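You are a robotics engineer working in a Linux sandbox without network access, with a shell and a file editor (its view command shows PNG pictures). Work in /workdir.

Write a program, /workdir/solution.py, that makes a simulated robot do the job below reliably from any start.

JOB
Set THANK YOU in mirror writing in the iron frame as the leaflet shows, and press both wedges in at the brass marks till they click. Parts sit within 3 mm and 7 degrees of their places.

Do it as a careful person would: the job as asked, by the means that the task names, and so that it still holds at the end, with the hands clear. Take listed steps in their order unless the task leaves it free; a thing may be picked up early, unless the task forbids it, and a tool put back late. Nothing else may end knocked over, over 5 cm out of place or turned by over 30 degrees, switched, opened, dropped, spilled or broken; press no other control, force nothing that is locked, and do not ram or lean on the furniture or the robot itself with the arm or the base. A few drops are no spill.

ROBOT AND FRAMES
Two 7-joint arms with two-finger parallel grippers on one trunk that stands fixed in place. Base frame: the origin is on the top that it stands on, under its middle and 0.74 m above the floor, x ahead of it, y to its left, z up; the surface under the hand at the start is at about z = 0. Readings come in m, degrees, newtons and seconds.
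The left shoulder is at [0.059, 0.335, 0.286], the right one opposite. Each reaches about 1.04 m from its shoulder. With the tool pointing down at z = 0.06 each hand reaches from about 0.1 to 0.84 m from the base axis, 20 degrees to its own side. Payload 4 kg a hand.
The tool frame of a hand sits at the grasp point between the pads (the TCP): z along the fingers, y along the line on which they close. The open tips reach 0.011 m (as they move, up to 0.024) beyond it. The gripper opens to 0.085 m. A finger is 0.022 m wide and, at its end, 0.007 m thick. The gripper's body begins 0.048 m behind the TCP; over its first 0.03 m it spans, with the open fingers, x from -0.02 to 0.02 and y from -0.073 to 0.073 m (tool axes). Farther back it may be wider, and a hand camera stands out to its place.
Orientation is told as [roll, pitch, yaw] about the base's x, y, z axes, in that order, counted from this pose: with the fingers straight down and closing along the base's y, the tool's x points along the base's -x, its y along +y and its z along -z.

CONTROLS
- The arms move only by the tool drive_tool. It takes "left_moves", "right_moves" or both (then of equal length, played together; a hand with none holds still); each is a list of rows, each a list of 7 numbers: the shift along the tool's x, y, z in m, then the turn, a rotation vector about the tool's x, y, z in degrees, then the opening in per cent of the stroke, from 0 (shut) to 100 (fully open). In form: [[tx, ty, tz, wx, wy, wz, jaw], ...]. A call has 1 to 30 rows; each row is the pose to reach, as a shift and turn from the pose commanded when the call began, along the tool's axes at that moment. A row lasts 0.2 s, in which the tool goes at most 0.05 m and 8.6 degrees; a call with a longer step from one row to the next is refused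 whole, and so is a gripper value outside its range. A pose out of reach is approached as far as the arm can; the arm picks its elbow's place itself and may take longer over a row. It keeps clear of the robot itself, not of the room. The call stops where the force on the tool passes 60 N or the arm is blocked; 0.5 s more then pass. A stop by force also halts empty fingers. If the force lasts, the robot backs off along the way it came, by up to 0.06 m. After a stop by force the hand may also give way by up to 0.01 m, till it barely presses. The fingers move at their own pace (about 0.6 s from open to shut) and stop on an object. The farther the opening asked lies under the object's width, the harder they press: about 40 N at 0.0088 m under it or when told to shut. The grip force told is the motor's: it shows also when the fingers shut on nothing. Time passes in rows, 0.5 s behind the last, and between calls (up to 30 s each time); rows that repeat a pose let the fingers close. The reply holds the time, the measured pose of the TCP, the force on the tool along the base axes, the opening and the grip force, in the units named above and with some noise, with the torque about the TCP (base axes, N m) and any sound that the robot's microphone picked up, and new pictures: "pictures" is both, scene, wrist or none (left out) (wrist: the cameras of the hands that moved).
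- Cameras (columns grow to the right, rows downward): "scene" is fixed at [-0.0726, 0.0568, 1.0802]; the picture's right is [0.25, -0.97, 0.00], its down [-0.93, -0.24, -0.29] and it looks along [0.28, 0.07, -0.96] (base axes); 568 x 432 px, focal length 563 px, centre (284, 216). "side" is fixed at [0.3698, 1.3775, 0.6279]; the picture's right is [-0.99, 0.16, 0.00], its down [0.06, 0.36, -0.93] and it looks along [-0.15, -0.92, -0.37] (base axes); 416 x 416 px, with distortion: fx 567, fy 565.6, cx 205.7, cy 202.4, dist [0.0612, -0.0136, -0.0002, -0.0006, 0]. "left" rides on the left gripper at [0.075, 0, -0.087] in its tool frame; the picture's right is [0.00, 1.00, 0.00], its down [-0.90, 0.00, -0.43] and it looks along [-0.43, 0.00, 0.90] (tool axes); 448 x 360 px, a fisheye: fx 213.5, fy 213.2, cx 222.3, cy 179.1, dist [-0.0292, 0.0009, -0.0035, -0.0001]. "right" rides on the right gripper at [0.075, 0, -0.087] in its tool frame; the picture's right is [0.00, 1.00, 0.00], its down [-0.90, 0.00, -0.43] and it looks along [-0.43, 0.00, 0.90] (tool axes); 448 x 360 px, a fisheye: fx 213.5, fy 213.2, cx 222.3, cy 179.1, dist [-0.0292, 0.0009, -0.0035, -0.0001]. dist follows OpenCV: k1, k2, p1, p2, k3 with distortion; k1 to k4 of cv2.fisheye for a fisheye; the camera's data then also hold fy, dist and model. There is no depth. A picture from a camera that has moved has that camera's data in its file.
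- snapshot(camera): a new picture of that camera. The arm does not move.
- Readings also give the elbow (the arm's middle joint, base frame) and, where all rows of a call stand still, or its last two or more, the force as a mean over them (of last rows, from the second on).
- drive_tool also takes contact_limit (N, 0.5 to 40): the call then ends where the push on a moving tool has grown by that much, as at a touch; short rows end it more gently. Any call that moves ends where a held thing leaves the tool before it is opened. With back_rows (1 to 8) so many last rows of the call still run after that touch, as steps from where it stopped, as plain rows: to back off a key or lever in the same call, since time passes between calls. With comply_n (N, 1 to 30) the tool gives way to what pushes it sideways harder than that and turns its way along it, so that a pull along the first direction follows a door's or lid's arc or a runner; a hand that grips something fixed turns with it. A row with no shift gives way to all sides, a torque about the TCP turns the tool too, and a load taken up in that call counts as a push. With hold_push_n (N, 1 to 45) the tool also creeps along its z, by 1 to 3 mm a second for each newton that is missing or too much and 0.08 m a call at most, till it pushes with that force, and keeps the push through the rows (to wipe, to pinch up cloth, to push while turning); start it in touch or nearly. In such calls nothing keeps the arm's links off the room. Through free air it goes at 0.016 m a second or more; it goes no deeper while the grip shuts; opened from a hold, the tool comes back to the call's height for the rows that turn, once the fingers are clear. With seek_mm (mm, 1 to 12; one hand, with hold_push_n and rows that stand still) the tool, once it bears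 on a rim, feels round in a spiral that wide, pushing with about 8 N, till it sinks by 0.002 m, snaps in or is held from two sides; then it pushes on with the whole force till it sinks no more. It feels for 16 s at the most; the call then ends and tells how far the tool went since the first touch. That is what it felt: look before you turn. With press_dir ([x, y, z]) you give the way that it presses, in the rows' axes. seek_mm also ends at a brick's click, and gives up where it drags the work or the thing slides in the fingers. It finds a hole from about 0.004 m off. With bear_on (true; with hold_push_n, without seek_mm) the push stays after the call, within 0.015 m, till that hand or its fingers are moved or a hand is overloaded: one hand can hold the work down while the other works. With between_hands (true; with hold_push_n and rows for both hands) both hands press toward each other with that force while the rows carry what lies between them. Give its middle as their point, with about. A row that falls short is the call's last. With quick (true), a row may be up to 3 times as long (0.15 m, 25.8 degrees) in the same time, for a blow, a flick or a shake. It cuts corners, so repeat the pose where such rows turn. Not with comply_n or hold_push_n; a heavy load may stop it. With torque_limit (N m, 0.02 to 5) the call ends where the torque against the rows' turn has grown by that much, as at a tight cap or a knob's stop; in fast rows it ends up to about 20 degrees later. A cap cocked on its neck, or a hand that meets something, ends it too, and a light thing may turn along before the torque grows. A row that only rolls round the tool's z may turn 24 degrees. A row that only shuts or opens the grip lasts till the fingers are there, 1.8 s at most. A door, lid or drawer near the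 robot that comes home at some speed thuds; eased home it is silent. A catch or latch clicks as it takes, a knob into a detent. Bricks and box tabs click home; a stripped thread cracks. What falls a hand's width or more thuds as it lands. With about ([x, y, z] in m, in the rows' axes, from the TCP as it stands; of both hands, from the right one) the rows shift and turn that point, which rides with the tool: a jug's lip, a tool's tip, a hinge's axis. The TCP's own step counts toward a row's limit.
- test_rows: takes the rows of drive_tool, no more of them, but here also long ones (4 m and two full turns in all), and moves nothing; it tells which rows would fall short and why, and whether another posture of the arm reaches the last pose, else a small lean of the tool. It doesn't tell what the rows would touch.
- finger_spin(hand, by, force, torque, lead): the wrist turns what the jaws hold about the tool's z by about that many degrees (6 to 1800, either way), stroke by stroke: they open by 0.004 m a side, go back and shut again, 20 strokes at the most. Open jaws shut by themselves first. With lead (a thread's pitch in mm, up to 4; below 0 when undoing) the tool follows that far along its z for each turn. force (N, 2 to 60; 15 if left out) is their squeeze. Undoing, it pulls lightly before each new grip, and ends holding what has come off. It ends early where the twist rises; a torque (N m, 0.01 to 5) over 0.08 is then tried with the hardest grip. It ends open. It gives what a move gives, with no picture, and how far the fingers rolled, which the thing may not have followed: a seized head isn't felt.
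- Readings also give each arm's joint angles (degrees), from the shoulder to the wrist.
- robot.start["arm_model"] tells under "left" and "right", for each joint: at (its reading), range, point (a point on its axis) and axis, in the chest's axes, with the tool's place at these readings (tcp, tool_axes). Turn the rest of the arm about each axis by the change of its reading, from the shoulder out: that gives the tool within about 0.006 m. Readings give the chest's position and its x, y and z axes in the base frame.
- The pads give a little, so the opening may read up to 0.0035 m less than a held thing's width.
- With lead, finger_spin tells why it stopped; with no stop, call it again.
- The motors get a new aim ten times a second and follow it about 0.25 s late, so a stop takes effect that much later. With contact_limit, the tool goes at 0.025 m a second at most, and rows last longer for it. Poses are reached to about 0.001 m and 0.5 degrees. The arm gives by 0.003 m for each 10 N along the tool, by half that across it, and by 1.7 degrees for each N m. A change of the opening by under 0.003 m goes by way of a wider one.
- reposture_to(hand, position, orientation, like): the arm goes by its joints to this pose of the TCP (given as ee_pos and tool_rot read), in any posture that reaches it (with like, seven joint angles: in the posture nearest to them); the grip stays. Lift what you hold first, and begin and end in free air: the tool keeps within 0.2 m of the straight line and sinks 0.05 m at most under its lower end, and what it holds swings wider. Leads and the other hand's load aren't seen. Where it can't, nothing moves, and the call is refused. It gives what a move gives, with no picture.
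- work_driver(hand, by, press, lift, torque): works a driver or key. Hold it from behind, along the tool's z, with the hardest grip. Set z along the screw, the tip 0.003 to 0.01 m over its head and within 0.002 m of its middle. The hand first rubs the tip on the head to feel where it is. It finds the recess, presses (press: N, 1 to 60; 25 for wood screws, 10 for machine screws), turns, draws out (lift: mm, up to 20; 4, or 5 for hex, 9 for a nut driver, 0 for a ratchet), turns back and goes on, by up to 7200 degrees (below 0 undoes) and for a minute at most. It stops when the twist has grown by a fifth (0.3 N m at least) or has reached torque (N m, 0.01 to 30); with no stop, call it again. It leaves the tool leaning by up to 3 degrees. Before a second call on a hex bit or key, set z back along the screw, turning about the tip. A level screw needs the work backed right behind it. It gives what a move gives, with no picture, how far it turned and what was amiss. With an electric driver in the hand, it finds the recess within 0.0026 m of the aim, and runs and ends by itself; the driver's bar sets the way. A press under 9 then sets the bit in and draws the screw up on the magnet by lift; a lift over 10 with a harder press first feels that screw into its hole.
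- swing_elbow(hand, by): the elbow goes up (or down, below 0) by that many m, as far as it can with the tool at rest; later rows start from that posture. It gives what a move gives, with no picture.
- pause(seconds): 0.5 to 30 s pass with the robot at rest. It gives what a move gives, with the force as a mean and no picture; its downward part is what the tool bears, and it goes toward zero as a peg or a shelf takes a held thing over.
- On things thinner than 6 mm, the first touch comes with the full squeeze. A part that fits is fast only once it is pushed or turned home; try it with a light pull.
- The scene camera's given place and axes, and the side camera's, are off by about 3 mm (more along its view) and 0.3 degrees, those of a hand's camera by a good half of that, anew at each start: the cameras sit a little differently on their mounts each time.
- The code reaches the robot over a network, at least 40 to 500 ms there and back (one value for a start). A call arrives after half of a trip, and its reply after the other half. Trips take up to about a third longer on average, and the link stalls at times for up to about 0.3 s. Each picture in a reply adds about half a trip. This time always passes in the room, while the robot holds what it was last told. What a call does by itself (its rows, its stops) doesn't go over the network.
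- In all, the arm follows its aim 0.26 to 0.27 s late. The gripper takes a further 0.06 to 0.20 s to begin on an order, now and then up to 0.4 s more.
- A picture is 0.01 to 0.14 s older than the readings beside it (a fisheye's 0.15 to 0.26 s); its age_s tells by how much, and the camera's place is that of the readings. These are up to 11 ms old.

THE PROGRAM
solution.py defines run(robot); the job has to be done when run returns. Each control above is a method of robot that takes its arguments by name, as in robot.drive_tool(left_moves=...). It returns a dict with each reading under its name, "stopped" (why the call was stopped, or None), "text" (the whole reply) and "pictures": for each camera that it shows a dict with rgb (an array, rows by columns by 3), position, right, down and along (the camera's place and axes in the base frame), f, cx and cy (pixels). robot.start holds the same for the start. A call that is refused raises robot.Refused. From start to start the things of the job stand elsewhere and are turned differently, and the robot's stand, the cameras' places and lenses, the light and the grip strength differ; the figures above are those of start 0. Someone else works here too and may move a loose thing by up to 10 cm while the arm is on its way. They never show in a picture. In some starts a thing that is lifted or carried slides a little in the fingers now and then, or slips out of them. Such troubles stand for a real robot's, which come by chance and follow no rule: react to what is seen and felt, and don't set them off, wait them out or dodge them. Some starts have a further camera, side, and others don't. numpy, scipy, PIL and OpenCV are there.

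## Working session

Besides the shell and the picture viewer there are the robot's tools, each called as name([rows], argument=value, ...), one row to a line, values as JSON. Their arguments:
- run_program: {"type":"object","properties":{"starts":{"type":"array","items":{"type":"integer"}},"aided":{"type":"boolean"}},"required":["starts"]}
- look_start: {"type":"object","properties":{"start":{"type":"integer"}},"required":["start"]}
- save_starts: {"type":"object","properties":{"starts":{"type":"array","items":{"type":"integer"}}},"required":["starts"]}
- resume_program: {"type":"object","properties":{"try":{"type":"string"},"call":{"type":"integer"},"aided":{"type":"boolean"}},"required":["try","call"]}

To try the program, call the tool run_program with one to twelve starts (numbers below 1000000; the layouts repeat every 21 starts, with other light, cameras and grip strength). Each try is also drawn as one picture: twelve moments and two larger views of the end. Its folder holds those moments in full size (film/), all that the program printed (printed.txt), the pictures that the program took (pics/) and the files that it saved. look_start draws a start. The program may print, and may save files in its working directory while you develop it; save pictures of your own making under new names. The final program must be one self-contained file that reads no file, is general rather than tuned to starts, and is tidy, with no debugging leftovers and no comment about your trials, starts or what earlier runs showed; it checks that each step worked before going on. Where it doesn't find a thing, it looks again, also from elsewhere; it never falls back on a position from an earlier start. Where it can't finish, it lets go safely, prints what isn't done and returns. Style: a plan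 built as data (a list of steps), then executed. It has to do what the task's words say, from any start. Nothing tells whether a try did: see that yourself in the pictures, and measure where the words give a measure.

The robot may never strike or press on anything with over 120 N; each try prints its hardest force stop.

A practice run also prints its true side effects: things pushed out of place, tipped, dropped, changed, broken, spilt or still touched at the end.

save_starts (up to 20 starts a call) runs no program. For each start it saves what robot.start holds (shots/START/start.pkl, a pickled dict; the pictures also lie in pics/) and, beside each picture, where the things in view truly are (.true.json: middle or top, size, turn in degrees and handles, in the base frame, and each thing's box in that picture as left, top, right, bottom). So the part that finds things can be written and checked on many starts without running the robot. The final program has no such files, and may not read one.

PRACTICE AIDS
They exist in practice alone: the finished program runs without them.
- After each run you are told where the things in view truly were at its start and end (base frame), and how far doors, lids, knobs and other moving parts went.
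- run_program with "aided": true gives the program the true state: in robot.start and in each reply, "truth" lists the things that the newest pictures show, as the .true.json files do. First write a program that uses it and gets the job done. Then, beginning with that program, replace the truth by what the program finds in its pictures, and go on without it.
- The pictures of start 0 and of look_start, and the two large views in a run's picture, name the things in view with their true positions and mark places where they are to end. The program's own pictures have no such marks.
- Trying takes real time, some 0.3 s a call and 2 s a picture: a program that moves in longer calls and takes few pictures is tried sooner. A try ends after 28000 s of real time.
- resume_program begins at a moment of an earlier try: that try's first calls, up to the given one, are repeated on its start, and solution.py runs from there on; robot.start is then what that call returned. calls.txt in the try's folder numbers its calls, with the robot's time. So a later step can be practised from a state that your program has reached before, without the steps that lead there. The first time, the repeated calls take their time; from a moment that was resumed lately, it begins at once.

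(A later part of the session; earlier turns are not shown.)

```bash
cd /workdir && cat src/h_shop.py
```

```text
# ---------------------------------------------------------------- handling the parts

TABLE = ((-0.46, 0.46), (-0.32, 0.3))


class Shop:
    """The two arms, and what is known of the room and the parts."""

    def __init__(self, robot):
        self.robot, self.readings = robot, dict(robot.start)
        self.arms = [Arm(robot, self.readings, hand) for hand in HANDS]
        self.arm, self.parked = self.arms[0], []
        self.outlines = {arm: arm.outline() for arm in self.arms}  # where each arm waits while the other works
        self.room = self.finder = None
        self.parts, self.surveyed = [], False
        self.random, self.setbacks = np.random.default_rng(0), 0

    # ---- moving about

    def others(self, part):
        return [other for other in self.parts if other is not part]

    def things(self, arm, but=None):
        """All that stands on table and board for this arm to keep clear of."""
        idle, = (other for other in self.arms if other is not arm)
        unknown = [] if self.surveyed else [slab(self.room.table, (-600, 600), (-400, 400), (0, 40))]
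        return self.room.fittings() + [part.box for part in self.others(but)] + unknown + self.outlines[idle]

    def obstacles(self, arm):
        return self.room.ground() + self.things(arm)

    def park(self, arm):
        """Raises an arm out of the way, turned as far from the work as the walls allow."""
        spots = poses_for(arm.hand, np.array([(swing, 9, 52, 0, 110, 0) for swing in range(-80, 81, 10)]))
        x, y, _ = self.room.local(spots[:, :3, 3]).T
        free = (clearance(spots, hand_boxes(STROKE), self.room.upright()) >= FAR) & (y > -0.37) & (np.abs(x) < 0.5)
        self.arm = arm
        arm.travel(spots[np.argmax(np.hypot(x, y) * free)], self.obstacles(arm), self.room)
        if arm.reversed:
            arm.unwind()
        self.parked.append(arm)
        self.outlines[arm] = arm.outline()

    def go(self, arm, goal):
        for other in sorted(self.arms, key=lambda other: other is arm):
            if other not in self.parked and (other is not arm or arm.reversed and not arm.load):
                self.park(other)
        self.arm, self.parked = arm, [other for other in self.parked if other is not arm]
        arm.travel(goal, self.obstacles(arm), self.room)

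    def effort(self, arm, tools):
        """A rough cost, in degrees of joint travel, of bringing an arm to each tool pose."""
        travel = np.abs(joints_for(arm.hand, tools) - joints_for(arm.hand, arm.pose)).max(1)
        return travel + 5 * strain(arm.hand, tools) + 150 * (arm is not self.arm) + self.chance(len(travel))

    def handiest(self, tools):
        """The arm and the tool pose from among these that are the easiest to bring together."""
        costs = np.array([self.effort(arm, tools) + 1e4 * ~reachable(arm.hand, tools) for arm in self.arms])
        which, k = np.unravel_index(costs.argmin(), costs.shape)
        return self.arms[which], tools[k]

    def chance(self, count):
        """Random costs that grow with each setback, so that a new attempt differs from the last."""
        return self.random.uniform(0, 120 * min(self.setbacks, 4), count)

    # ---- looking

    def look(self):
        view = self.arm.look()
        self.room.hide_leaflet(view)
        return view

    def widest(self, arm, tool, least):
        """How far the fingers can open at a pose, to be out of the camera's way."""
        return next((opening for opening in (STROKE, 60 * MM)
                     if clearance(tool, hand_boxes(opening), self.obstacles(arm))[0] > 6 * MM), least)

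    def aim(self, point, distance, pitches, liking=lambda arm, tools, ways: 0, arms=None):
        """Brings a camera to a free spot at this distance from a point; tells whether there was one."""
        choices = []
        for arm in arms or self.arms:
            turns = np.array([hand_turn(yaw, pitch) for yaw in range(0, 360, 15) for pitch in pitches])
            ways = turns @ turn(Y, -14) @ -Z
            tools = np.array([pose(point + distance * way - rotation @ arm.lens, rotation)
                              for way, rotation in zip(ways, turns)])
            free = reachable(arm.hand, tools) & (clearance(tools, hand_boxes(STROKE), self.obstacles(arm)) > 12 * MM)
            sights = [pose(point + share * distance * way) for way in ways for share in (0.25, 0.5, 0.75)]
            clear = clearance(sights, [(np.eye(4), np.full(3, 8 * MM))], self.room.upright()).reshape(-1, 3).min(1) > 0
            costs = self.effort(arm, tools) + liking(arm, tools, ways)
            choices += [(cost, arm, tool) for cost, tool in zip(costs[free & clear], tools[free & clear])]
        if choices:
            _, arm, tool = min(choices, key=lambda choice: choice[0])
            arm.asked = STROKE
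            self.go(arm, tool)
        return bool(choices)

    def find_frame(self):
        """Finds the iron frame, draws both arms back and seats both hand cameras by the frame's rim."""
        guesses = [] if self.setbacks else frame_guesses(View(self.robot.start["pictures"]["scene"]))
        for _ in range(3):
            if guesses and guesses[0][0] > 0.05:
                break
            for arm in self.arms:
                arm.move(shifted(arm.pose, 0.05 * (Z - X)))
                self.outlines[arm] = arm.outline()
            pictures = (self.robot.snapshot(camera=camera)["pictures"][camera] for camera in ("scene", *HANDS))
            guesses = sorted(guesses + [guess for picture in pictures for guess in frame_guesses(View(picture))],
                             key=lambda guess: -guess[0])
        if not guesses:
            raise Trouble("the iron frame is not to be seen")
        self.room = Room(guesses[0][1])
        self.finder = Finder(self.room)
        self.park(min(self.arms, key=lambda arm: np.linalg.norm(arm.pose[:3, 3] - SHOULDERS[arm.hand])))

    def calibrate(self, arm):
        """Looks at the frame from four sides; returns the frame's pose and the views."""
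        views = []
        for spin, pitch in sorted(zip((-135, -45, 45, 135), (15, 0, 0, 15)),
                                  reverse=bool(joints_for(arm.hand, arm.pose)[0, 5] > 0)):
            if self.aim(self.room.at(0, 0, RIM), 0.17, [pitch],
                        lambda _, tools, ways: 10 * np.abs(joints_for(arm.hand, tools)[:, 5] - spin), [arm]):
                views.append(arm.look())
        frame, mount, share = fit_rim(views, on_marks(views, self.room.frame))
        if share < 0.3:
            raise Trouble(f"the {arm.hand} camera does not show the frame's rim")
        arm.mount = arm.mount @ mount
        return frame, [view.reseated(mount) for view in views]

    def follow_frame(self, view):
        """Notes where a view shows the frame, which is loose on its board."""
        frame, _, share = fit_rim([view], self.room.frame, play=0.01)
        if share > 0.25:
            self.room.frame = frame if apart(frame, self.room.frame)[0] > 2 * MM else blend(self.room.frame, frame, 0.5)

    def sweep(self, points, arms=None):
        """Views from above of points on the table."""
        points, views = list(points), []
        while points:
            nearest = min(range(len(points)), key=lambda k: np.linalg.norm(points[k] - self.arm.pose[:3, 3]))
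            if self.aim(points.pop(nearest), 0.25, (5, 15, 25), arms=arms):
                views.append(self.arm.look())
        return views

    def share_of(self, arm, points):
        """The points that lie better for this arm than for the other."""
        def awkward(one, point):
            return abs(np.linalg.norm(point[:2] - SHOULDERS[one.hand][:2]) - 0.38)
        return [point for point in points if min(self.arms, key=lambda one: awkward(one, point)) is arm]

    def survey(self, shift=0.0):
        """Looks over the whole table and adds the parts that are not known yet."""
        points = [self.room.at(x + shift, y + shift, 0) for x in (-0.27, -0.09, 0.09, 0.27) for y in (-0.16, 0.09)]
        views, frames = [], []
        for arm in sorted(self.arms, key=lambda arm: arm in self.parked):
            if not self.surveyed:
                frame, close = self.calibrate(arm)
                frames.append(frame)
                self.room.table = self.room.frame = blend(frames[0], frame, 0.5)
                views += close
            views += self.sweep(self.share_of(arm, points), [arm])
        self.room.locate_leaflet(views)
        for view in views:
            self.room.hide_leaflet(view)
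        self.parts += self.finder.discover(ColourMap(views, self.room, TABLE), views, self.parts)
        self.surveyed = True

    def search(self, place, reach=0.13):
        """Looks round a place for parts that are not known."""
        area = [np.clip((middle - reach, middle + reach), *limits) for middle, limits in zip(self.room.local(place), TABLE)]
        views = [self.look()] if self.aim(place * (1, 1, 0), 0.25, (5, 15, 25)) else []
        found = self.finder.discover(ColourMap(views, self.room, area), views, self.parts) if views else []
        self.parts += found
        if not found and np.linalg.norm(self.room.in_frame(place)[:2]) < reach:
            self.search_type()

    def search_type(self):
        """Looks aslant over the frame from both sides for a part that lies on top of the type."""
        views, middle = [], carry(self.room.frame, TYPE_TOP * Z)
        for side in (self.room.frame[:3, 1], -self.room.frame[:3, 1]):
            if self.aim(middle, 0.18, (-30, 55), lambda arm, tools, ways: -1000 * ways @ side):
                views.append(self.look())
        for view in views:
            colours = ColourMap([view], self.room, np.outer(OUTER + 10 * MM, (-1, 1)), TYPE_TOP + 10 * MM)
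            self.parts += filter(self.room.holds, self.finder.discover(colours, views, self.parts))

    def replace_part(self, part, new):
        self.parts = self.others(part) + ([new] if new else [])
        return new

    def distrust(self, part):
        """Has a part looked at anew before it is gripped."""
        self.replace_part(part, replace(part, studied=False, lead=0))

    def inspect(self, part):
        """Looks at a part from several sides until it is clear what it is and how it lies."""
        views, reading = [], None

        def variety(arm, tools, ways):
            likeness = np.max([np.full(len(ways), -1)] + [ways @ unit(view.eye - part.place) for view in views], axis=0)
            facing = ways @ reading.pose[:3, 2] if reading and kind_of(part.name) == "block" else 0
            return 500 * (likeness + (likeness > 0.96)) - 250 * facing

        while len(views) < 5 and self.aim(part.place, 0.165, (-25, -10, 15, 45, 60) if views else (-10, 15, 40), variety):
            views.append(self.look())
            if len(views) == 1:
                seen = self.finder.refit(part, views[0], self.others(part))
                if seen and seen.misfit > 5:
                    break
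            else:
                reading = self.finder.read(kind_of(part.name), part.place, heading(part.pose[:, 0]), views,
                                           self.others(part), thorough=True)
                if reading and (reading.misfit > 0.6 or reading.misfit < 0.3 and reading.lead > 0.35):
                    break
        if reading is None or reading.misfit > 0.45:
            self.replace_part(part, None)
            self.search(part.place)
            raise Trouble(f"the {kind_of(part.name)} is not as it was seen")
        return self.replace_part(part, replace(reading, studied=True))

    # ---- taking and putting

    def setting_hold(self, part, tools, goal):
        """A hold from among these that takes a part straight to its goal, or None."""
        choices, width = [], 2 * part.shape.half[1]
        for arm, gap in itertools.product(self.arms, (6 * MM, 3 * MM)):
            room = leeway(arm.hand, part.pose @ tools, width, gap, hover_height(part.pose, part.shape),
                          self.room, self.things(arm, but=part), [part.box])
            costs = (self.effort(arm, part.pose @ tools) + self.effort(arm, goal @ tools) / 2
                     + 100 * np.maximum(5 - room / MM, 0))
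            good = (room > 1.5 * MM) & reachable(arm.hand, goal @ tools) & reachable(arm.hand, lifted(goal @ tools, 0.06))
            choices += [(costs[k], Hold(arm, tools[k], width, gap, goal)) for k in np.flatnonzero(good)]
        return min(choices, key=lambda choice: choice[0], default=(0, None))[1]

    def free_spots(self, part):
        """Open places on the board or the table, the handiest first."""
        points = plane(self.room.table, np.arange(-0.36, 0.37, 0.015), np.arange(-0.26, 0.09, 0.015)).reshape(-1, 3)
        spots = np.array([pose(point + self.room.level(point) * Z, self.room.table[:3, :3]) for point in points])
        x, y, _ = np.abs(self.room.local(points) - (*np.mean(BOARD, axis=1) * MM, 0)).T
        edge = np.abs(np.maximum(x - np.ptp(BOARD[0]) / 2 * MM, y - np.ptp(BOARD[1]) / 2 * MM))
        things = self.room.fittings() + [other.box for other in self.others(part)]
        room = clearance(spots, [slab(np.eye(4), (-30, 30), (-30, 30), (0, 60))], things)
        from_part, from_frame = (np.linalg.norm(points - place, axis=1) for place in (part.place, self.room.frame[:3, 3]))
        costs = from_part / 2 + from_frame - 8 * room
        costs[(room < 2 * MM) | (edge < 28 * MM)] = np.inf
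        chosen = []
        while len(chosen) < 45 and costs.min() < np.inf:
            chosen.append(spots[costs.argmin()])
            costs[np.linalg.norm(points - points[costs.argmin()], axis=1) < 40 * MM] = np.inf
        return chosen

    def resting_goal(self, part, hold, rest, spots, onward):
        """A pose on an open spot in which this hold can leave a part resting so, fit for an onward grip; or None."""
        arm, choices = hold.arm, []
        things = self.things(arm, but=part)
        for rank, spot in enumerate(spots):
            goals = np.array([spot @ standing(part.shape, turn(Z, yaw) @ rest) for yaw in range(0, 360, 15)])
            height = hover_height(goals[0], part.shape)

            def cost(width, tools):
                room = leeway(arm.hand, tools, width, 6 * MM, height, self.room, things)
                return np.where(room > 3.9 * MM, 3 * strain(arm.hand, tools), np.inf)

            tools = goals @ hold.tool
            costs = cost(hold.width, tools)
            costs[clearance(goals, [(np.eye(4), part.shape.half)], things) < 20 * MM] = np.inf
            costs[[any(self.room.level(corner) != spot[2, 3] for corner in box_corners(goal, part.shape.half + 6 * MM))
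                   for goal in goals]] = np.inf
            if onward and costs.min() < np.inf:
                costs += np.min([np.max([cost(width, goals @ tool) for tool in group], axis=0) for width, group in onward], axis=0)
            costs += np.abs(joints_for(arm.hand, tools) - joints_for(arm.hand, part.pose @ hold.tool)).max(1)
            costs += 10 * rank + self.chance(len(costs))
            choices += [(costs.min(), goals[costs.argmin()])] * int(costs.min() < np.inf)
            if len(choices) == 3:
                break
        return min(choices, key=lambda choice: choice[0], default=(0, None))[1]

    def turning_holds(self, part, skew):
        """The holds that can lift a part and leave it on one of its faces: score, hold and that way of resting."""
        height, choices = hover_height(part.pose, part.shape), []
        for (width, tools, firmness), arm, gap in itertools.product(all_grips(part), self.arms, (6 * MM, 3 * MM)):
            gap += np.median(part.shape.half) * np.sin(np.radians(abs(skew)))
            coming = skewed(part.pose @ tools, width, skew)
            room = leeway(arm.hand, coming, width, gap, height, self.room, self.things(arm, but=part), [part.box])
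            if room.max() <= 0:
                continue
            worth = firmness + 0.2 * np.minimum(room / MM, 5) - self.effort(arm, coming) / 800 - slant(coming)
            for rest in REST_TURNS:
                good = room > 0
                good[good] = workable(part.shape, rest, tools[good], width)
                scores = worth - slant(pose(rotation=rest) @ tools) - 1.3 * flips_left(part.name, rest) - abs(skew) / 20
                choices += [(scores[k], Hold(arm, tools[k], width, gap, skew=skew), rest)
                            for k in best_by_turn(tools, scores, good)]
        return choices

    def turning_hold(self, part):
        """A hold that brings a part to an open spot, as near to upright as it can; or None."""
        spots = self.free_spots(part)
        for skews in ([0], [-12, 12, -22, 22, -30, 30]):
            choices = [choice for skew in skews for choice in self.turning_holds(part, skew)]
            for _, hold, rest in sorted(choices, key=lambda choice: -choice[0])[:30]:
                hold.goal = self.resting_goal(part, hold, rest, spots, next_grips(part.name, rest))
                if hold.goal is not None:
                    return hold
        return None

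    def approach(self, part, hold):
        """Hovers over a part and looks once more; returns the part as it is now seen."""
        hover = lifted(hold.coming_to(part), hover_height(part.pose, part.shape))
        hold.arm.asked = self.widest(hold.arm, hover, hold.width + 2 * hold.gap)
        self.go(hold.arm, hover)
        view = self.look()
        seen = self.finder.refit(part, view, self.others(part))
        if seen is None:
            return part
        if seen.misfit > 0.35 or apart(seen.pose, part.pose)[0] > 4 * MM or apart(seen.pose, part.pose)[1] > 8:
            self.replace_part(part, None)
            self.search(part.place)
            raise Trouble(f"the {kind_of(part.name)} has moved")
        if not part.studied:
            anew = self.finder.read(kind_of(part.name), seen.place, heading(seen.pose[:, 0]), seen.views, self.others(part))
            if anew and (differ(part, anew) or not anew.plain):
                self.replace_part(part, anew)
                raise Trouble(f"the {kind_of(part.name)} looks different from near by")
        return self.replace_part(part, seen)

    def take(self, part, hold):
        """Grips a part and lifts it."""
        part, arm = self.approach(part, hold), hold.arm
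        tool, height = hold.coming_to(part), hover_height(part.pose, part.shape)
        arm.asked = hold.width + 2 * hold.gap
        arm.move(lifted(tool, height - 25 * MM))
        blocked = arm.feel(lifted(tool, 5 * MM), 4, step=5 * MM) or arm.feel(tool, 4, step=2.5 * MM)
        if blocked and apart(arm.pose, tool)[0] > 2 * MM:
            self.distrust(part)
            arm.move(lifted(tool, height))
            raise Trouble(f"the fingers met something over the {kind_of(part.name)}")
        if hold.skew:
            arm.set_fingers(hold.width + 6 * MM)
            arm.feel(shifted(arm.pose, (2 * MM - hold.gap) * np.sin(np.radians(abs(hold.skew))) * Z), 2, step=MM)
        arm.set_fingers(0)
        if not -4 < (arm.width - hold.width) / MM < (1.5 if part.upright else 3.5) + abs(hold.skew) / 3:
            missed = arm.width
            self.distrust(part)
            arm.set_fingers(max(missed, hold.width) + 2 * hold.gap)
            arm.move(lifted(tool, height))
            raise Trouble(f"the fingers shut to {missed / MM:.0f} mm on the {kind_of(part.name)}")
        self.replace_part(part, None)
        arm.load, arm.grip, self.readings["sounds"] = part, inverse(hold.tool), ""
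        arm.grip[[0, 2], 3] = carry(inverse(arm.pose), part.place)[[0, 2]]
        arm.move(lifted(arm.pose, height))

    @property
    def clicked(self):
        """Whether a click has been heard since the last part was taken."""
        return any(word in self.readings["sounds"] for word in ("snap", "click"))

    def check_grip(self):
        """Looks at the held part and notes if it has slid in the fingers."""
        arm, view = self.arm, self.look()
        tool, shape = arm.pose, arm.load.shape
        patches = self.finder.patches([view], shape, tool @ arm.grip, self.parts, margin=12 * MM)
        if arm.width < EMPTY:
            raise Trouble(f"the {kind_of(arm.load.name)} has slipped out of the fingers")
        if not patches:
            return
        scale = np.degrees(MM / shape.radius)

        def placed(values):
            return tool @ pose(arm.grip[:3, 3] + (values[0] * MM, 0, values[1] * MM), turn(Y, values[2] * scale) @ arm.grip[:3, :3])

        seen = descend(patches, shape, placed, 3, COARSE + SHARP, prior=0.05)
        distance, angle = apart(seen, tool @ arm.grip)
        if (distance > 3.5 * MM or angle > 3) and misfit(patches, shape, seen) < 0.6 * misfit(patches, shape, tool @ arm.grip):
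            arm.grip = inverse(tool) @ seen

    def bring(self, goal, height):
        """Carries the held part to a height over a pose."""
        arm, grip = self.arm, self.arm.grip
        self.go(arm, shifted(goal @ inverse(grip), height * Z))
        self.check_grip()
        if arm.grip is not grip:
            self.go(arm, shifted(goal @ inverse(arm.grip), height * Z))

    def let_go(self, gap, height=55 * MM):
        """Opens the fingers and draws them up; returns the part where it was left."""
        arm = self.arm
        part, arm.load = Part(arm.load.name, arm.pose @ arm.grip), None
        self.parts.append(part)
        arm.set_fingers(max(2 * np.abs(arm.grip[1, :3]) @ part.shape.half, arm.width) + 2 * gap)
        arm.follow([lifted(arm.pose, rise) for rise in (3 * MM, 7 * MM, 13 * MM, (13 * MM + height) / 2, height)])
        return part

    def put_down(self, goal):
        """Stands the held part on an open spot and looks how it came to rest."""
        arm, height = self.arm, hover_height(goal, self.arm.load.shape)
        self.bring(goal, 45 * MM)
        tool = goal @ inverse(arm.grip)
        arm.move(shifted(tool, 30 * MM * Z))
        if not arm.feel(shifted(tool, 4 * MM * Z), 3, step=5 * MM):
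            arm.feel(shifted(tool, -5 * MM * Z), 2, step=MM)
        part = self.let_go(6 * MM, height)
        arm.set_fingers(self.widest(arm, arm.pose, arm.asked))
        seen = self.finder.read(kind_of(part.name), part.place, heading(part.pose[:, 0]), [self.look()], self.others(part))
        self.replace_part(part, seen if seen and seen.plain else part)

    def put_aside(self):
        """Puts the held part down on an open spot, turned as little as can be."""
        arm = self.arm
        part = replace(arm.load, pose=arm.pose @ arm.grip)
        hold, spots = Hold(arm, inverse(arm.grip), arm.width, 0), self.free_spots(part)
        for rest in sorted(REST_TURNS, key=lambda rest: -rest[2] @ part.pose[2, :3])[:2]:
            for onward in (next_grips(part.name, rest), []):
                goal = self.resting_goal(part, hold, rest, spots, onward)
                if goal is not None:
                    return self.put_down(goal)
        raise Trouble(f"there is no room to put the {kind_of(part.name)} down")
```

```bash
cd /workdir && cat src/i_job.py
```

```text
# ---------------------------------------------------------------- the job

ROWS = (("K", "N", "A", "H", "T"), ("heart", "U", "O", "Y", "heart"))  # from the left, seen from the brass marks
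ATTEMPTS, TROUBLES = 8, 40  # setbacks borne in one step, and in all
NUDGE = 2.0  # a push from the side, in N, that leaves the frame where it is


@dataclass(frozen=True)
class Step:
    """One part to be set, with the middle of its place in the frame's axes."""
    name: str
    x: float
    y: float
    depth: float  # how far down from its top the fingers may hold it
    action: str  # how it is put in
    finish: str = ""  # how it is pressed home

    def __str__(self):
        return f"{self.name} at {self.x / MM:.0f}, {self.y / MM:.0f} mm"


def build_plan():
    """The leaflet's steps in their order: a row, a bar, a row, a bar, the wedges."""
    plan, far = [], INNER[1]
    for row, depth in zip(ROWS, (10 * MM, 6.5 * MM)):
        left = -INNER[0]
        for name in row:
            half = SHAPES[name].half
            action = "close_row" if left + 3 * half[0] > INNER[0] else "set_block"
            plan.append(Step(name, left + half[0], far - half[1], depth, action))
            left += 2 * half[0]
        far -= 2 * SHAPES[row[0]].half[1]
        plan.append(Step("bar", 0.0, far - SHAPES["bar"].half[1], 6 * MM, "set_bar", "press_bar"))
        far -= 2 * SHAPES["bar"].half[1]
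    return plan + [Step("wedge", x, (far - INNER[1]) / 2, 9 * MM, "set_wedge", "press_wedge") for x in MARKS]


class Job:
    def __init__(self, robot, plan):
        self.shop, self.plan = Shop(robot), plan
        self.done = []  # the parts that are set, in the plan's order
        self.disturbed = False  # something may have knocked them
        self.lost = None  # where the hand was when a part slipped out, until that has been looked for
        self.troubles = (Trouble, robot.Refused, ValueError, LookupError, cv2.error)  # the last three from a useless picture

    def place_of(self, step):
        return self.shop.room.frame @ pose((step.x, step.y, FLOOR + SHAPES[step.name].half[2]))

    def along(self, x=0.0, y=0.0, z=0.0):
        """A shift in mm along the frame's axes."""
        return self.shop.room.frame[:3, :3] @ (x, y, z) * MM

    def offset(self, step, frame):
        """How far a pose is from a step's place, in mm along the frame's axes."""
        return carry(inverse(self.place_of(step)), frame[:3, 3]) / MM

    def in_place(self, step, part):
        """Whether a part is set. It may lag where the parts to come will push it to the left or back."""
        x, y, z = self.offset(step, part.pose)
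        right, short = 10 * (step.action == "set_block"), 2 * (step.action != "set_wedge")
        return (part.name == step.name and -2.8 < x < 2.8 + right and -2.5 - short < y < 2.5 and abs(z) < 2.5
                and turn_off(step.name, part.pose, self.place_of(step)) < 5)

    def loose(self):
        return [part for part in self.shop.parts if part not in self.done]

    # ---- fetching

    def choose(self, name):
        """The loose part to work on next in order to get one of this name upright."""
        shop = self.shop
        for look_again in (self.survey_anew, shop.search_type, None):
            loose = [part for part in self.loose() if kind_of(part.name) == kind_of(name)]
            known = [part for part in loose if part.plain or part.studied and part.tilt < 45]
            wanted = [part for part in known if part.name == name] or [part for part in loose if part not in known]
            if wanted:
                return min(wanted, key=lambda part: (part.name != name, part.studied and not part.upright,
                                                     np.linalg.norm(shop.room.in_frame(part.place))))
            if look_again:
                look_again()
        raise Trouble(f"no {name} is to be found")

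    def survey_anew(self):
        self.shop.parts = list(self.done)
        self.shop.survey(shift=0.03 * (self.shop.setbacks % 3 - 1))

    def move_out(self, part):
        """Brings a part to an open spot, and nearer to upright."""
        hold = self.shop.turning_hold(part)
        if hold is None:
            self.shop.distrust(part)
            raise Trouble(f"there is no way to grip the {kind_of(part.name)}")
        self.shop.take(part, hold)
        self.shop.put_down(hold.goal)

    def fetch(self, step):
        """Takes the part for a step, after turning it upright if need be; returns the pose it is to end in."""
        shop = self.shop
        for _ in range(16):
            part = self.choose(step.name)
            if part in self.strays():
                raise Trouble(f"a {kind_of(part.name)} lies loose in the frame")
            if not (part.plain or part.studied):
                shop.inspect(part)
                continue
            ways = symmetries(step.name) if part.upright and part.name == step.name else []
            for same in (same for same in ways if (part.pose[:3, :3] @ same)[2, 2] > 0):
                tools = pose(rotation=same) @ setting_grips(step.name, step.depth)
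                hold = shop.setting_hold(part, tools, self.place_of(step) @ pose(rotation=same.T))
                if hold:
                    shop.take(part, hold)
                    return hold.goal
            self.move_out(part)
        raise Trouble(f"the {step.name} does not come upright")

    # ---- setting

    def lag(self):
        """By how many mm the parts set last still stand to the right of and short of their places."""
        offsets = [(0, 0, 0)] + [self.offset(step, part.pose) for step, part in zip(self.plan, self.done)]
        return max(offsets[-1][0], 0), max(-min(y for _, y, _ in offsets[-5:]), 0)

    def lower(self, goal):
        """Brings the held part straight down to a pose, where it must meet nothing."""
        arm = self.shop.arm
        tool = goal @ inverse(arm.grip)
        arm.move(shifted(tool, (TYPE_TOP + 5 * MM + arm.load.shape.half[2] - goal[2, 3]) * Z))
        if arm.feel(tool, 3, step=3 * MM) and arm.pose[2, 3] > tool[2, 3] + 2 * MM:
            raise Trouble(f"the {arm.load.name} met something on its way down")

    def nudge(self, x=0.0, y=0.0, force=NUDGE):
        """Moves the hand sideways by up to so many mm along the frame's axes, until it meets something."""
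        arm = self.shop.arm
        arm.feel(shifted(arm.pose, self.along(x, y)), force, step=0.7 * MM)

    def sink(self, step, force, depth):
        """Moves the held part down until it meets this force; returns how many mm it is then over its place."""
        arm = self.shop.arm
        arm.feel(shifted(arm.pose, self.along(z=-depth)), force, step=1.5 * MM)
        return self.offset(step, arm.pose @ arm.grip)[2]

    def set_block(self, step, goal):
        """A block comes down clear of the others, and is slid to the back and to the left."""
        right, short = self.lag()
        self.shop.bring(goal, 40 * MM)
        self.lower(shifted(goal, self.along(4 + right, -2.5 - short, 2)))
        self.nudge(y=6 + short)
        self.nudge(x=-8 - right, y=-0.3)
        self.sink(step, 6, 8)
        return self.shop.let_go(2 * MM)

    def close_row(self, step, goal):
        """The last block pushes the row together from over the rim and goes down along its neighbour."""
        arm, (right, short) = self.shop.arm, self.lag()
        self.shop.bring(goal, 40 * MM)
        self.lower(shifted(goal, self.along(4 + right, -1.5 - short, 14.5)))
        for lean in (0.8, 1.4, 0.2, 1.8):
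            self.nudge(x=-10 - right)
            arm.move(shifted(arm.pose, self.along(x=-lean)))
            height = self.sink(step, 9, 26)
            if height < 5.5:
                arm.move(shifted(arm.pose, self.along(x=lean, z=1.5)))
                for force in (NUDGE, NUDGE + 0.5, NUDGE + 1):
                    behind = -self.offset(step, arm.pose @ arm.grip)[1]
                    if behind > 1.2 or force == NUDGE:
                        self.nudge(y=max(behind, 0) + 1.5, force=force)
                return self.shop.let_go(2 * MM)
            arm.move(shifted(arm.pose, self.along(2 + lean, -0.7, 14.5 - height)))
        raise Trouble("the last block does not go into the row")

    def set_bar(self, step, goal):
        """The fingers have to stay over the row, so the bar goes in left end first and slips down the last bit."""
        shop, arm, place = self.shop, self.shop.arm, self.place_of(step)
        shop.bring(shifted(goal, self.along(y=-22)), 40 * MM)
        same, foot, low = inverse(place) @ goal, SHAPES["bar"].half * (-1, 0, -1), RIM - 5 * MM
        x, _, z = carry(same @ inverse(arm.grip), tip(arm.width) * Z) - foot
        dip = np.degrees(np.arcsin((TYPE_TOP + 1.5 * MM - low) / np.hypot(x, z)) - np.arctan2(z, x))
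        dipped = place @ pose(foot + (low - FLOOR) * Z, turn(Y, -dip)) @ pose(-foot) @ same
        self.lower(shifted(dipped, self.along(4, -4.5 - self.lag()[1] / 2)))
        self.nudge(y=9)
        self.nudge(x=-9, y=-0.3)
        return shop.let_go(2 * MM, 18 * MM)

    def set_wedge(self, step, goal):
        """A wedge is stood in the gap behind its brass mark."""
        self.shop.bring(goal, 40 * MM)
        self.lower(shifted(goal, self.along(y=-self.lag()[1] / 2, z=15)))
        if self.sink(step, 8, 23) > 9:
            raise Trouble("the wedge does not go into the gap")
        return self.shop.let_go(3 * MM, 30 * MM)

    def touch(self, x, y, height, force, yaws=(0, 180)):
        """Comes down with the shut fingertips on something of about this height; returns where they stop."""
        shop = self.shop
        tools = np.array([shop.room.frame @ pose((x, y, height + tip(0)), hand_turn(yaw)) for yaw in yaws])
        arm, tool = shop.handiest(tools)
        arm.set_fingers(0)
        shop.go(arm, shifted(tool, 25 * MM * Z))
        if not arm.feel(shifted(tool, 3 * MM * Z), force, step=3 * MM):
            arm.feel(shifted(tool, -6 * MM * Z), force, step=MM)
        return arm.pose[2, 3] - tip(0)

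    def slide_bar(self, step, part):
        """Slides a bar that stands in the frame, short of its place, up to the row with the fingers' sides."""
        short = -self.offset(step, part.pose)[1]
        self.touch(0, step.y - (short + 22) * MM, FLOOR + 8 * MM, 3, yaws=(90, -90))
        self.nudge(y=short + 7)
        arm = self.shop.arm
        arm.follow([shifted(arm.pose, self.along(y=-3, z=rise)) for rise in (0, 10, 30, 50)])
        return self.shop.replace_part(part, Part(step.name, self.place_of(step)))

    def press_bar(self, step):
        """Presses the bar's right end down, and strokes it off the rim if it has caught there."""
        top = FLOOR + 2 * SHAPES["bar"].half[2]
        for push in (2.5, 3.5, 4.5, 0):
            height, arm = self.touch(0.04, step.y - 7.5 * MM, top, 6), self.shop.arm
            if height < top + 2.5 * MM:
                return arm.move(lifted(arm.pose, 50 * MM))
            arm.follow([shifted(arm.pose, self.along(x, 0, -push)) for x in (0, 0, -1, -2, -3, -4, -5)])
            arm.move(lifted(arm.pose, 15 * MM))
        raise Trouble("the bar does not lie flat")

    def press_wedge(self, step):
        """Presses on a wedge, harder each time, until it has been heard to click."""
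        shop, top = self.shop, FLOOR + 2 * SHAPES["wedge"].half[2]
        height, arm = self.touch(step.x, step.y, top, 8), shop.arm
        if height < top - 2.5 * MM:
            raise Trouble("the wedge does not stand upright in the gap")
        for force in (15, 25, 40):
            if not shop.clicked:
                arm.feel(shifted(arm.pose, -15 * MM * Z), force, step=MM)
        arm.play(paced([arm.pose, lifted(arm.pose, 20 * MM)]))
        arm.move(lifted(arm.pose, 30 * MM))
        if not shop.clicked:
            raise Trouble("the wedge has not clicked")

    # ---- checking

    def locate(self, step, part, view):
        """Notes where a view shows a part that is in the frame; tells whether it is in its place."""
        shop, place = self.shop, self.place_of(step)
        shifts = (0, 5, 10) if kind_of(step.name) == "block" else (0,)
        readings = [shop.finder.refit(Part(step.name, shifted(place, self.along(x))), view, shop.others(part)) for x in shifts]
        seen = min(filter(None, readings), key=fit_of, default=None)
        if seen is None or seen.misfit > 0.35:
            return False
        part.name, part.pose = seen.name, seen.pose
        return self.in_place(step, part)

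    def overlook(self):
        """A view of the frame from above."""
        shop = self.shop
        if not shop.aim(carry(shop.room.frame, RIM * Z), 0.19, (5, 15, 25)):
            raise Trouble("there is no way to look at the frame")
        view = shop.look()
        shop.follow_frame(view)
        return view

    def check(self, step, part):
        """Looks, if need be twice, whether a part that was just set is in its place."""
        shop = self.shop
        shop.arm.set_fingers(STROKE)
        view = shop.look()
        shop.follow_frame(view)
        if not (self.locate(step, part, view) or self.locate(step, part, self.overlook())
                or part.studied and self.in_place(step, part)):
            shop.distrust(part)
            raise Trouble(f"the {step.name} is not in its place")
        self.done.append(part)

    def misplaced(self):
        """Looks at the blocks and wedges that are set, between which the bars lie in the shade;
        returns the numbers of the steps whose parts are not in their places."""
        numbers = [k for k, part in enumerate(self.done) if part.name != "bar"]
        for _ in range(2):
            if numbers:
                view = self.overlook()
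                numbers = sorted(k for k in reversed(numbers) if not self.locate(self.plan[k], self.done[k], view))
        return numbers

    def strays(self):
        return list(filter(self.shop.room.holds, self.loose()))

    def clear_frame(self):
        """Takes out what lies loose in the frame, and sees whether the row under way has suffered."""
        shop = self.shop
        for _ in range(16):
            part = max(self.strays(), key=lambda part: shop.room.in_frame(part.place) @ (1, -1, 10), default=None)
            if part is None:
                break
            self.disturbed = True
            if part.studied:
                self.move_out(part)
            else:
                shop.inspect(part)
        if self.disturbed:
            knocked = [k for k in self.misplaced() if all(kind_of(part.name) == "block" for part in self.done[k:])]
            self.disturbed = False
            if knocked:
                while len(self.done) > knocked[0]:
                    shop.distrust(self.done.pop())
                raise Trouble(f"the {self.plan[knocked[0]].name} has been knocked out of its place")

    def landed(self, step):
        """A loose part that has come to lie where a step wants it, or could be slid there; else None."""
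        for part in self.strays():
            if not part.studied:
                self.shop.inspect(part)
        for part in self.strays():
            _, y, z = self.offset(step, part.pose)
            room = self.shop.room.in_frame(part.place)[1] + INNER[1]
            if self.in_place(step, part):
                return part
            if part.name == step.name == "bar" and part.upright and abs(z) < 2.5 and y < 0 and room > 36 * MM:
                return self.slide_bar(step, part)
        return None

    # ---- working through the plan

    def carry_out(self, step):
        part = self.landed(step)
        if part is None:
            self.clear_frame()
            part = getattr(self, step.action)(step, self.fetch(step))
        if step.finish:
            getattr(self, step.finish)(step)
        self.check(step, part)

    def recover(self):
        """After a trouble: puts down what the hand still holds, or looks for what it has lost."""
        shop, arm = self.shop, self.shop.arm
        arm.rest()
        tool = arm.pose
        if arm.load and arm.width < EMPTY:
            arm.load, self.lost = None, tool[:3, 3]
            arm.set_fingers(2 * EMPTY)
        self.disturbed |= bool(self.done) and np.linalg.norm(shop.room.in_frame(tool[:3, 3])[:2]) < 0.15
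        if tool[2, 3] < 0.09:
            arm.move(lifted(tool, 0.1 - tool[2, 3]))
        if arm.load:
            shop.put_aside()
        if self.lost is not None:
            shop.search(self.lost, reach=0.18)
            self.lost = None

    def work(self):
        """Goes through the plan, trying a step anew after each trouble."""
        shop, count = self.shop, 0
        while len(self.done) < len(self.plan) and shop.setbacks < ATTEMPTS and count < TROUBLES:
            try:
                if shop.setbacks:
                    self.recover()
                if not shop.surveyed:
                    shop.find_frame()
                    shop.survey()
                self.carry_out(self.plan[len(self.done)])
                shop.setbacks = 0
            except self.troubles as trouble:
                print(f"{self.plan[len(self.done)]}: {trouble}")
                shop.setbacks, count = shop.setbacks + 1, count + 1

    def let_down(self):
        """Lets go safely of a part that is still held."""
        arm = self.shop.arm
        if arm.load:
            arm.feel(shifted(arm.pose, -arm.pose[2, 3] * Z), 3, step=8 * MM)
            self.shop.let_go(6 * MM)

    def report(self):
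        for k in self.misplaced():
            print(f"not seen in its place: {self.plan[k]}")

    def end(self):
        """Frees the hands, looks the work over once more and tells what is not done."""
        shop = self.shop
        actions = [self.recover] * bool(shop.arm.load) + [self.let_down, self.report, lambda: shop.park(shop.arm)]
        for action in actions if shop.room else []:
            try:
                action()
            except self.troubles as trouble:
                print(trouble)
        for step in self.plan[len(self.done):]:
            print(f"not done: {step}")


def run(robot):
    job = Job(robot, build_plan())
    job.work()
    job.end()
```

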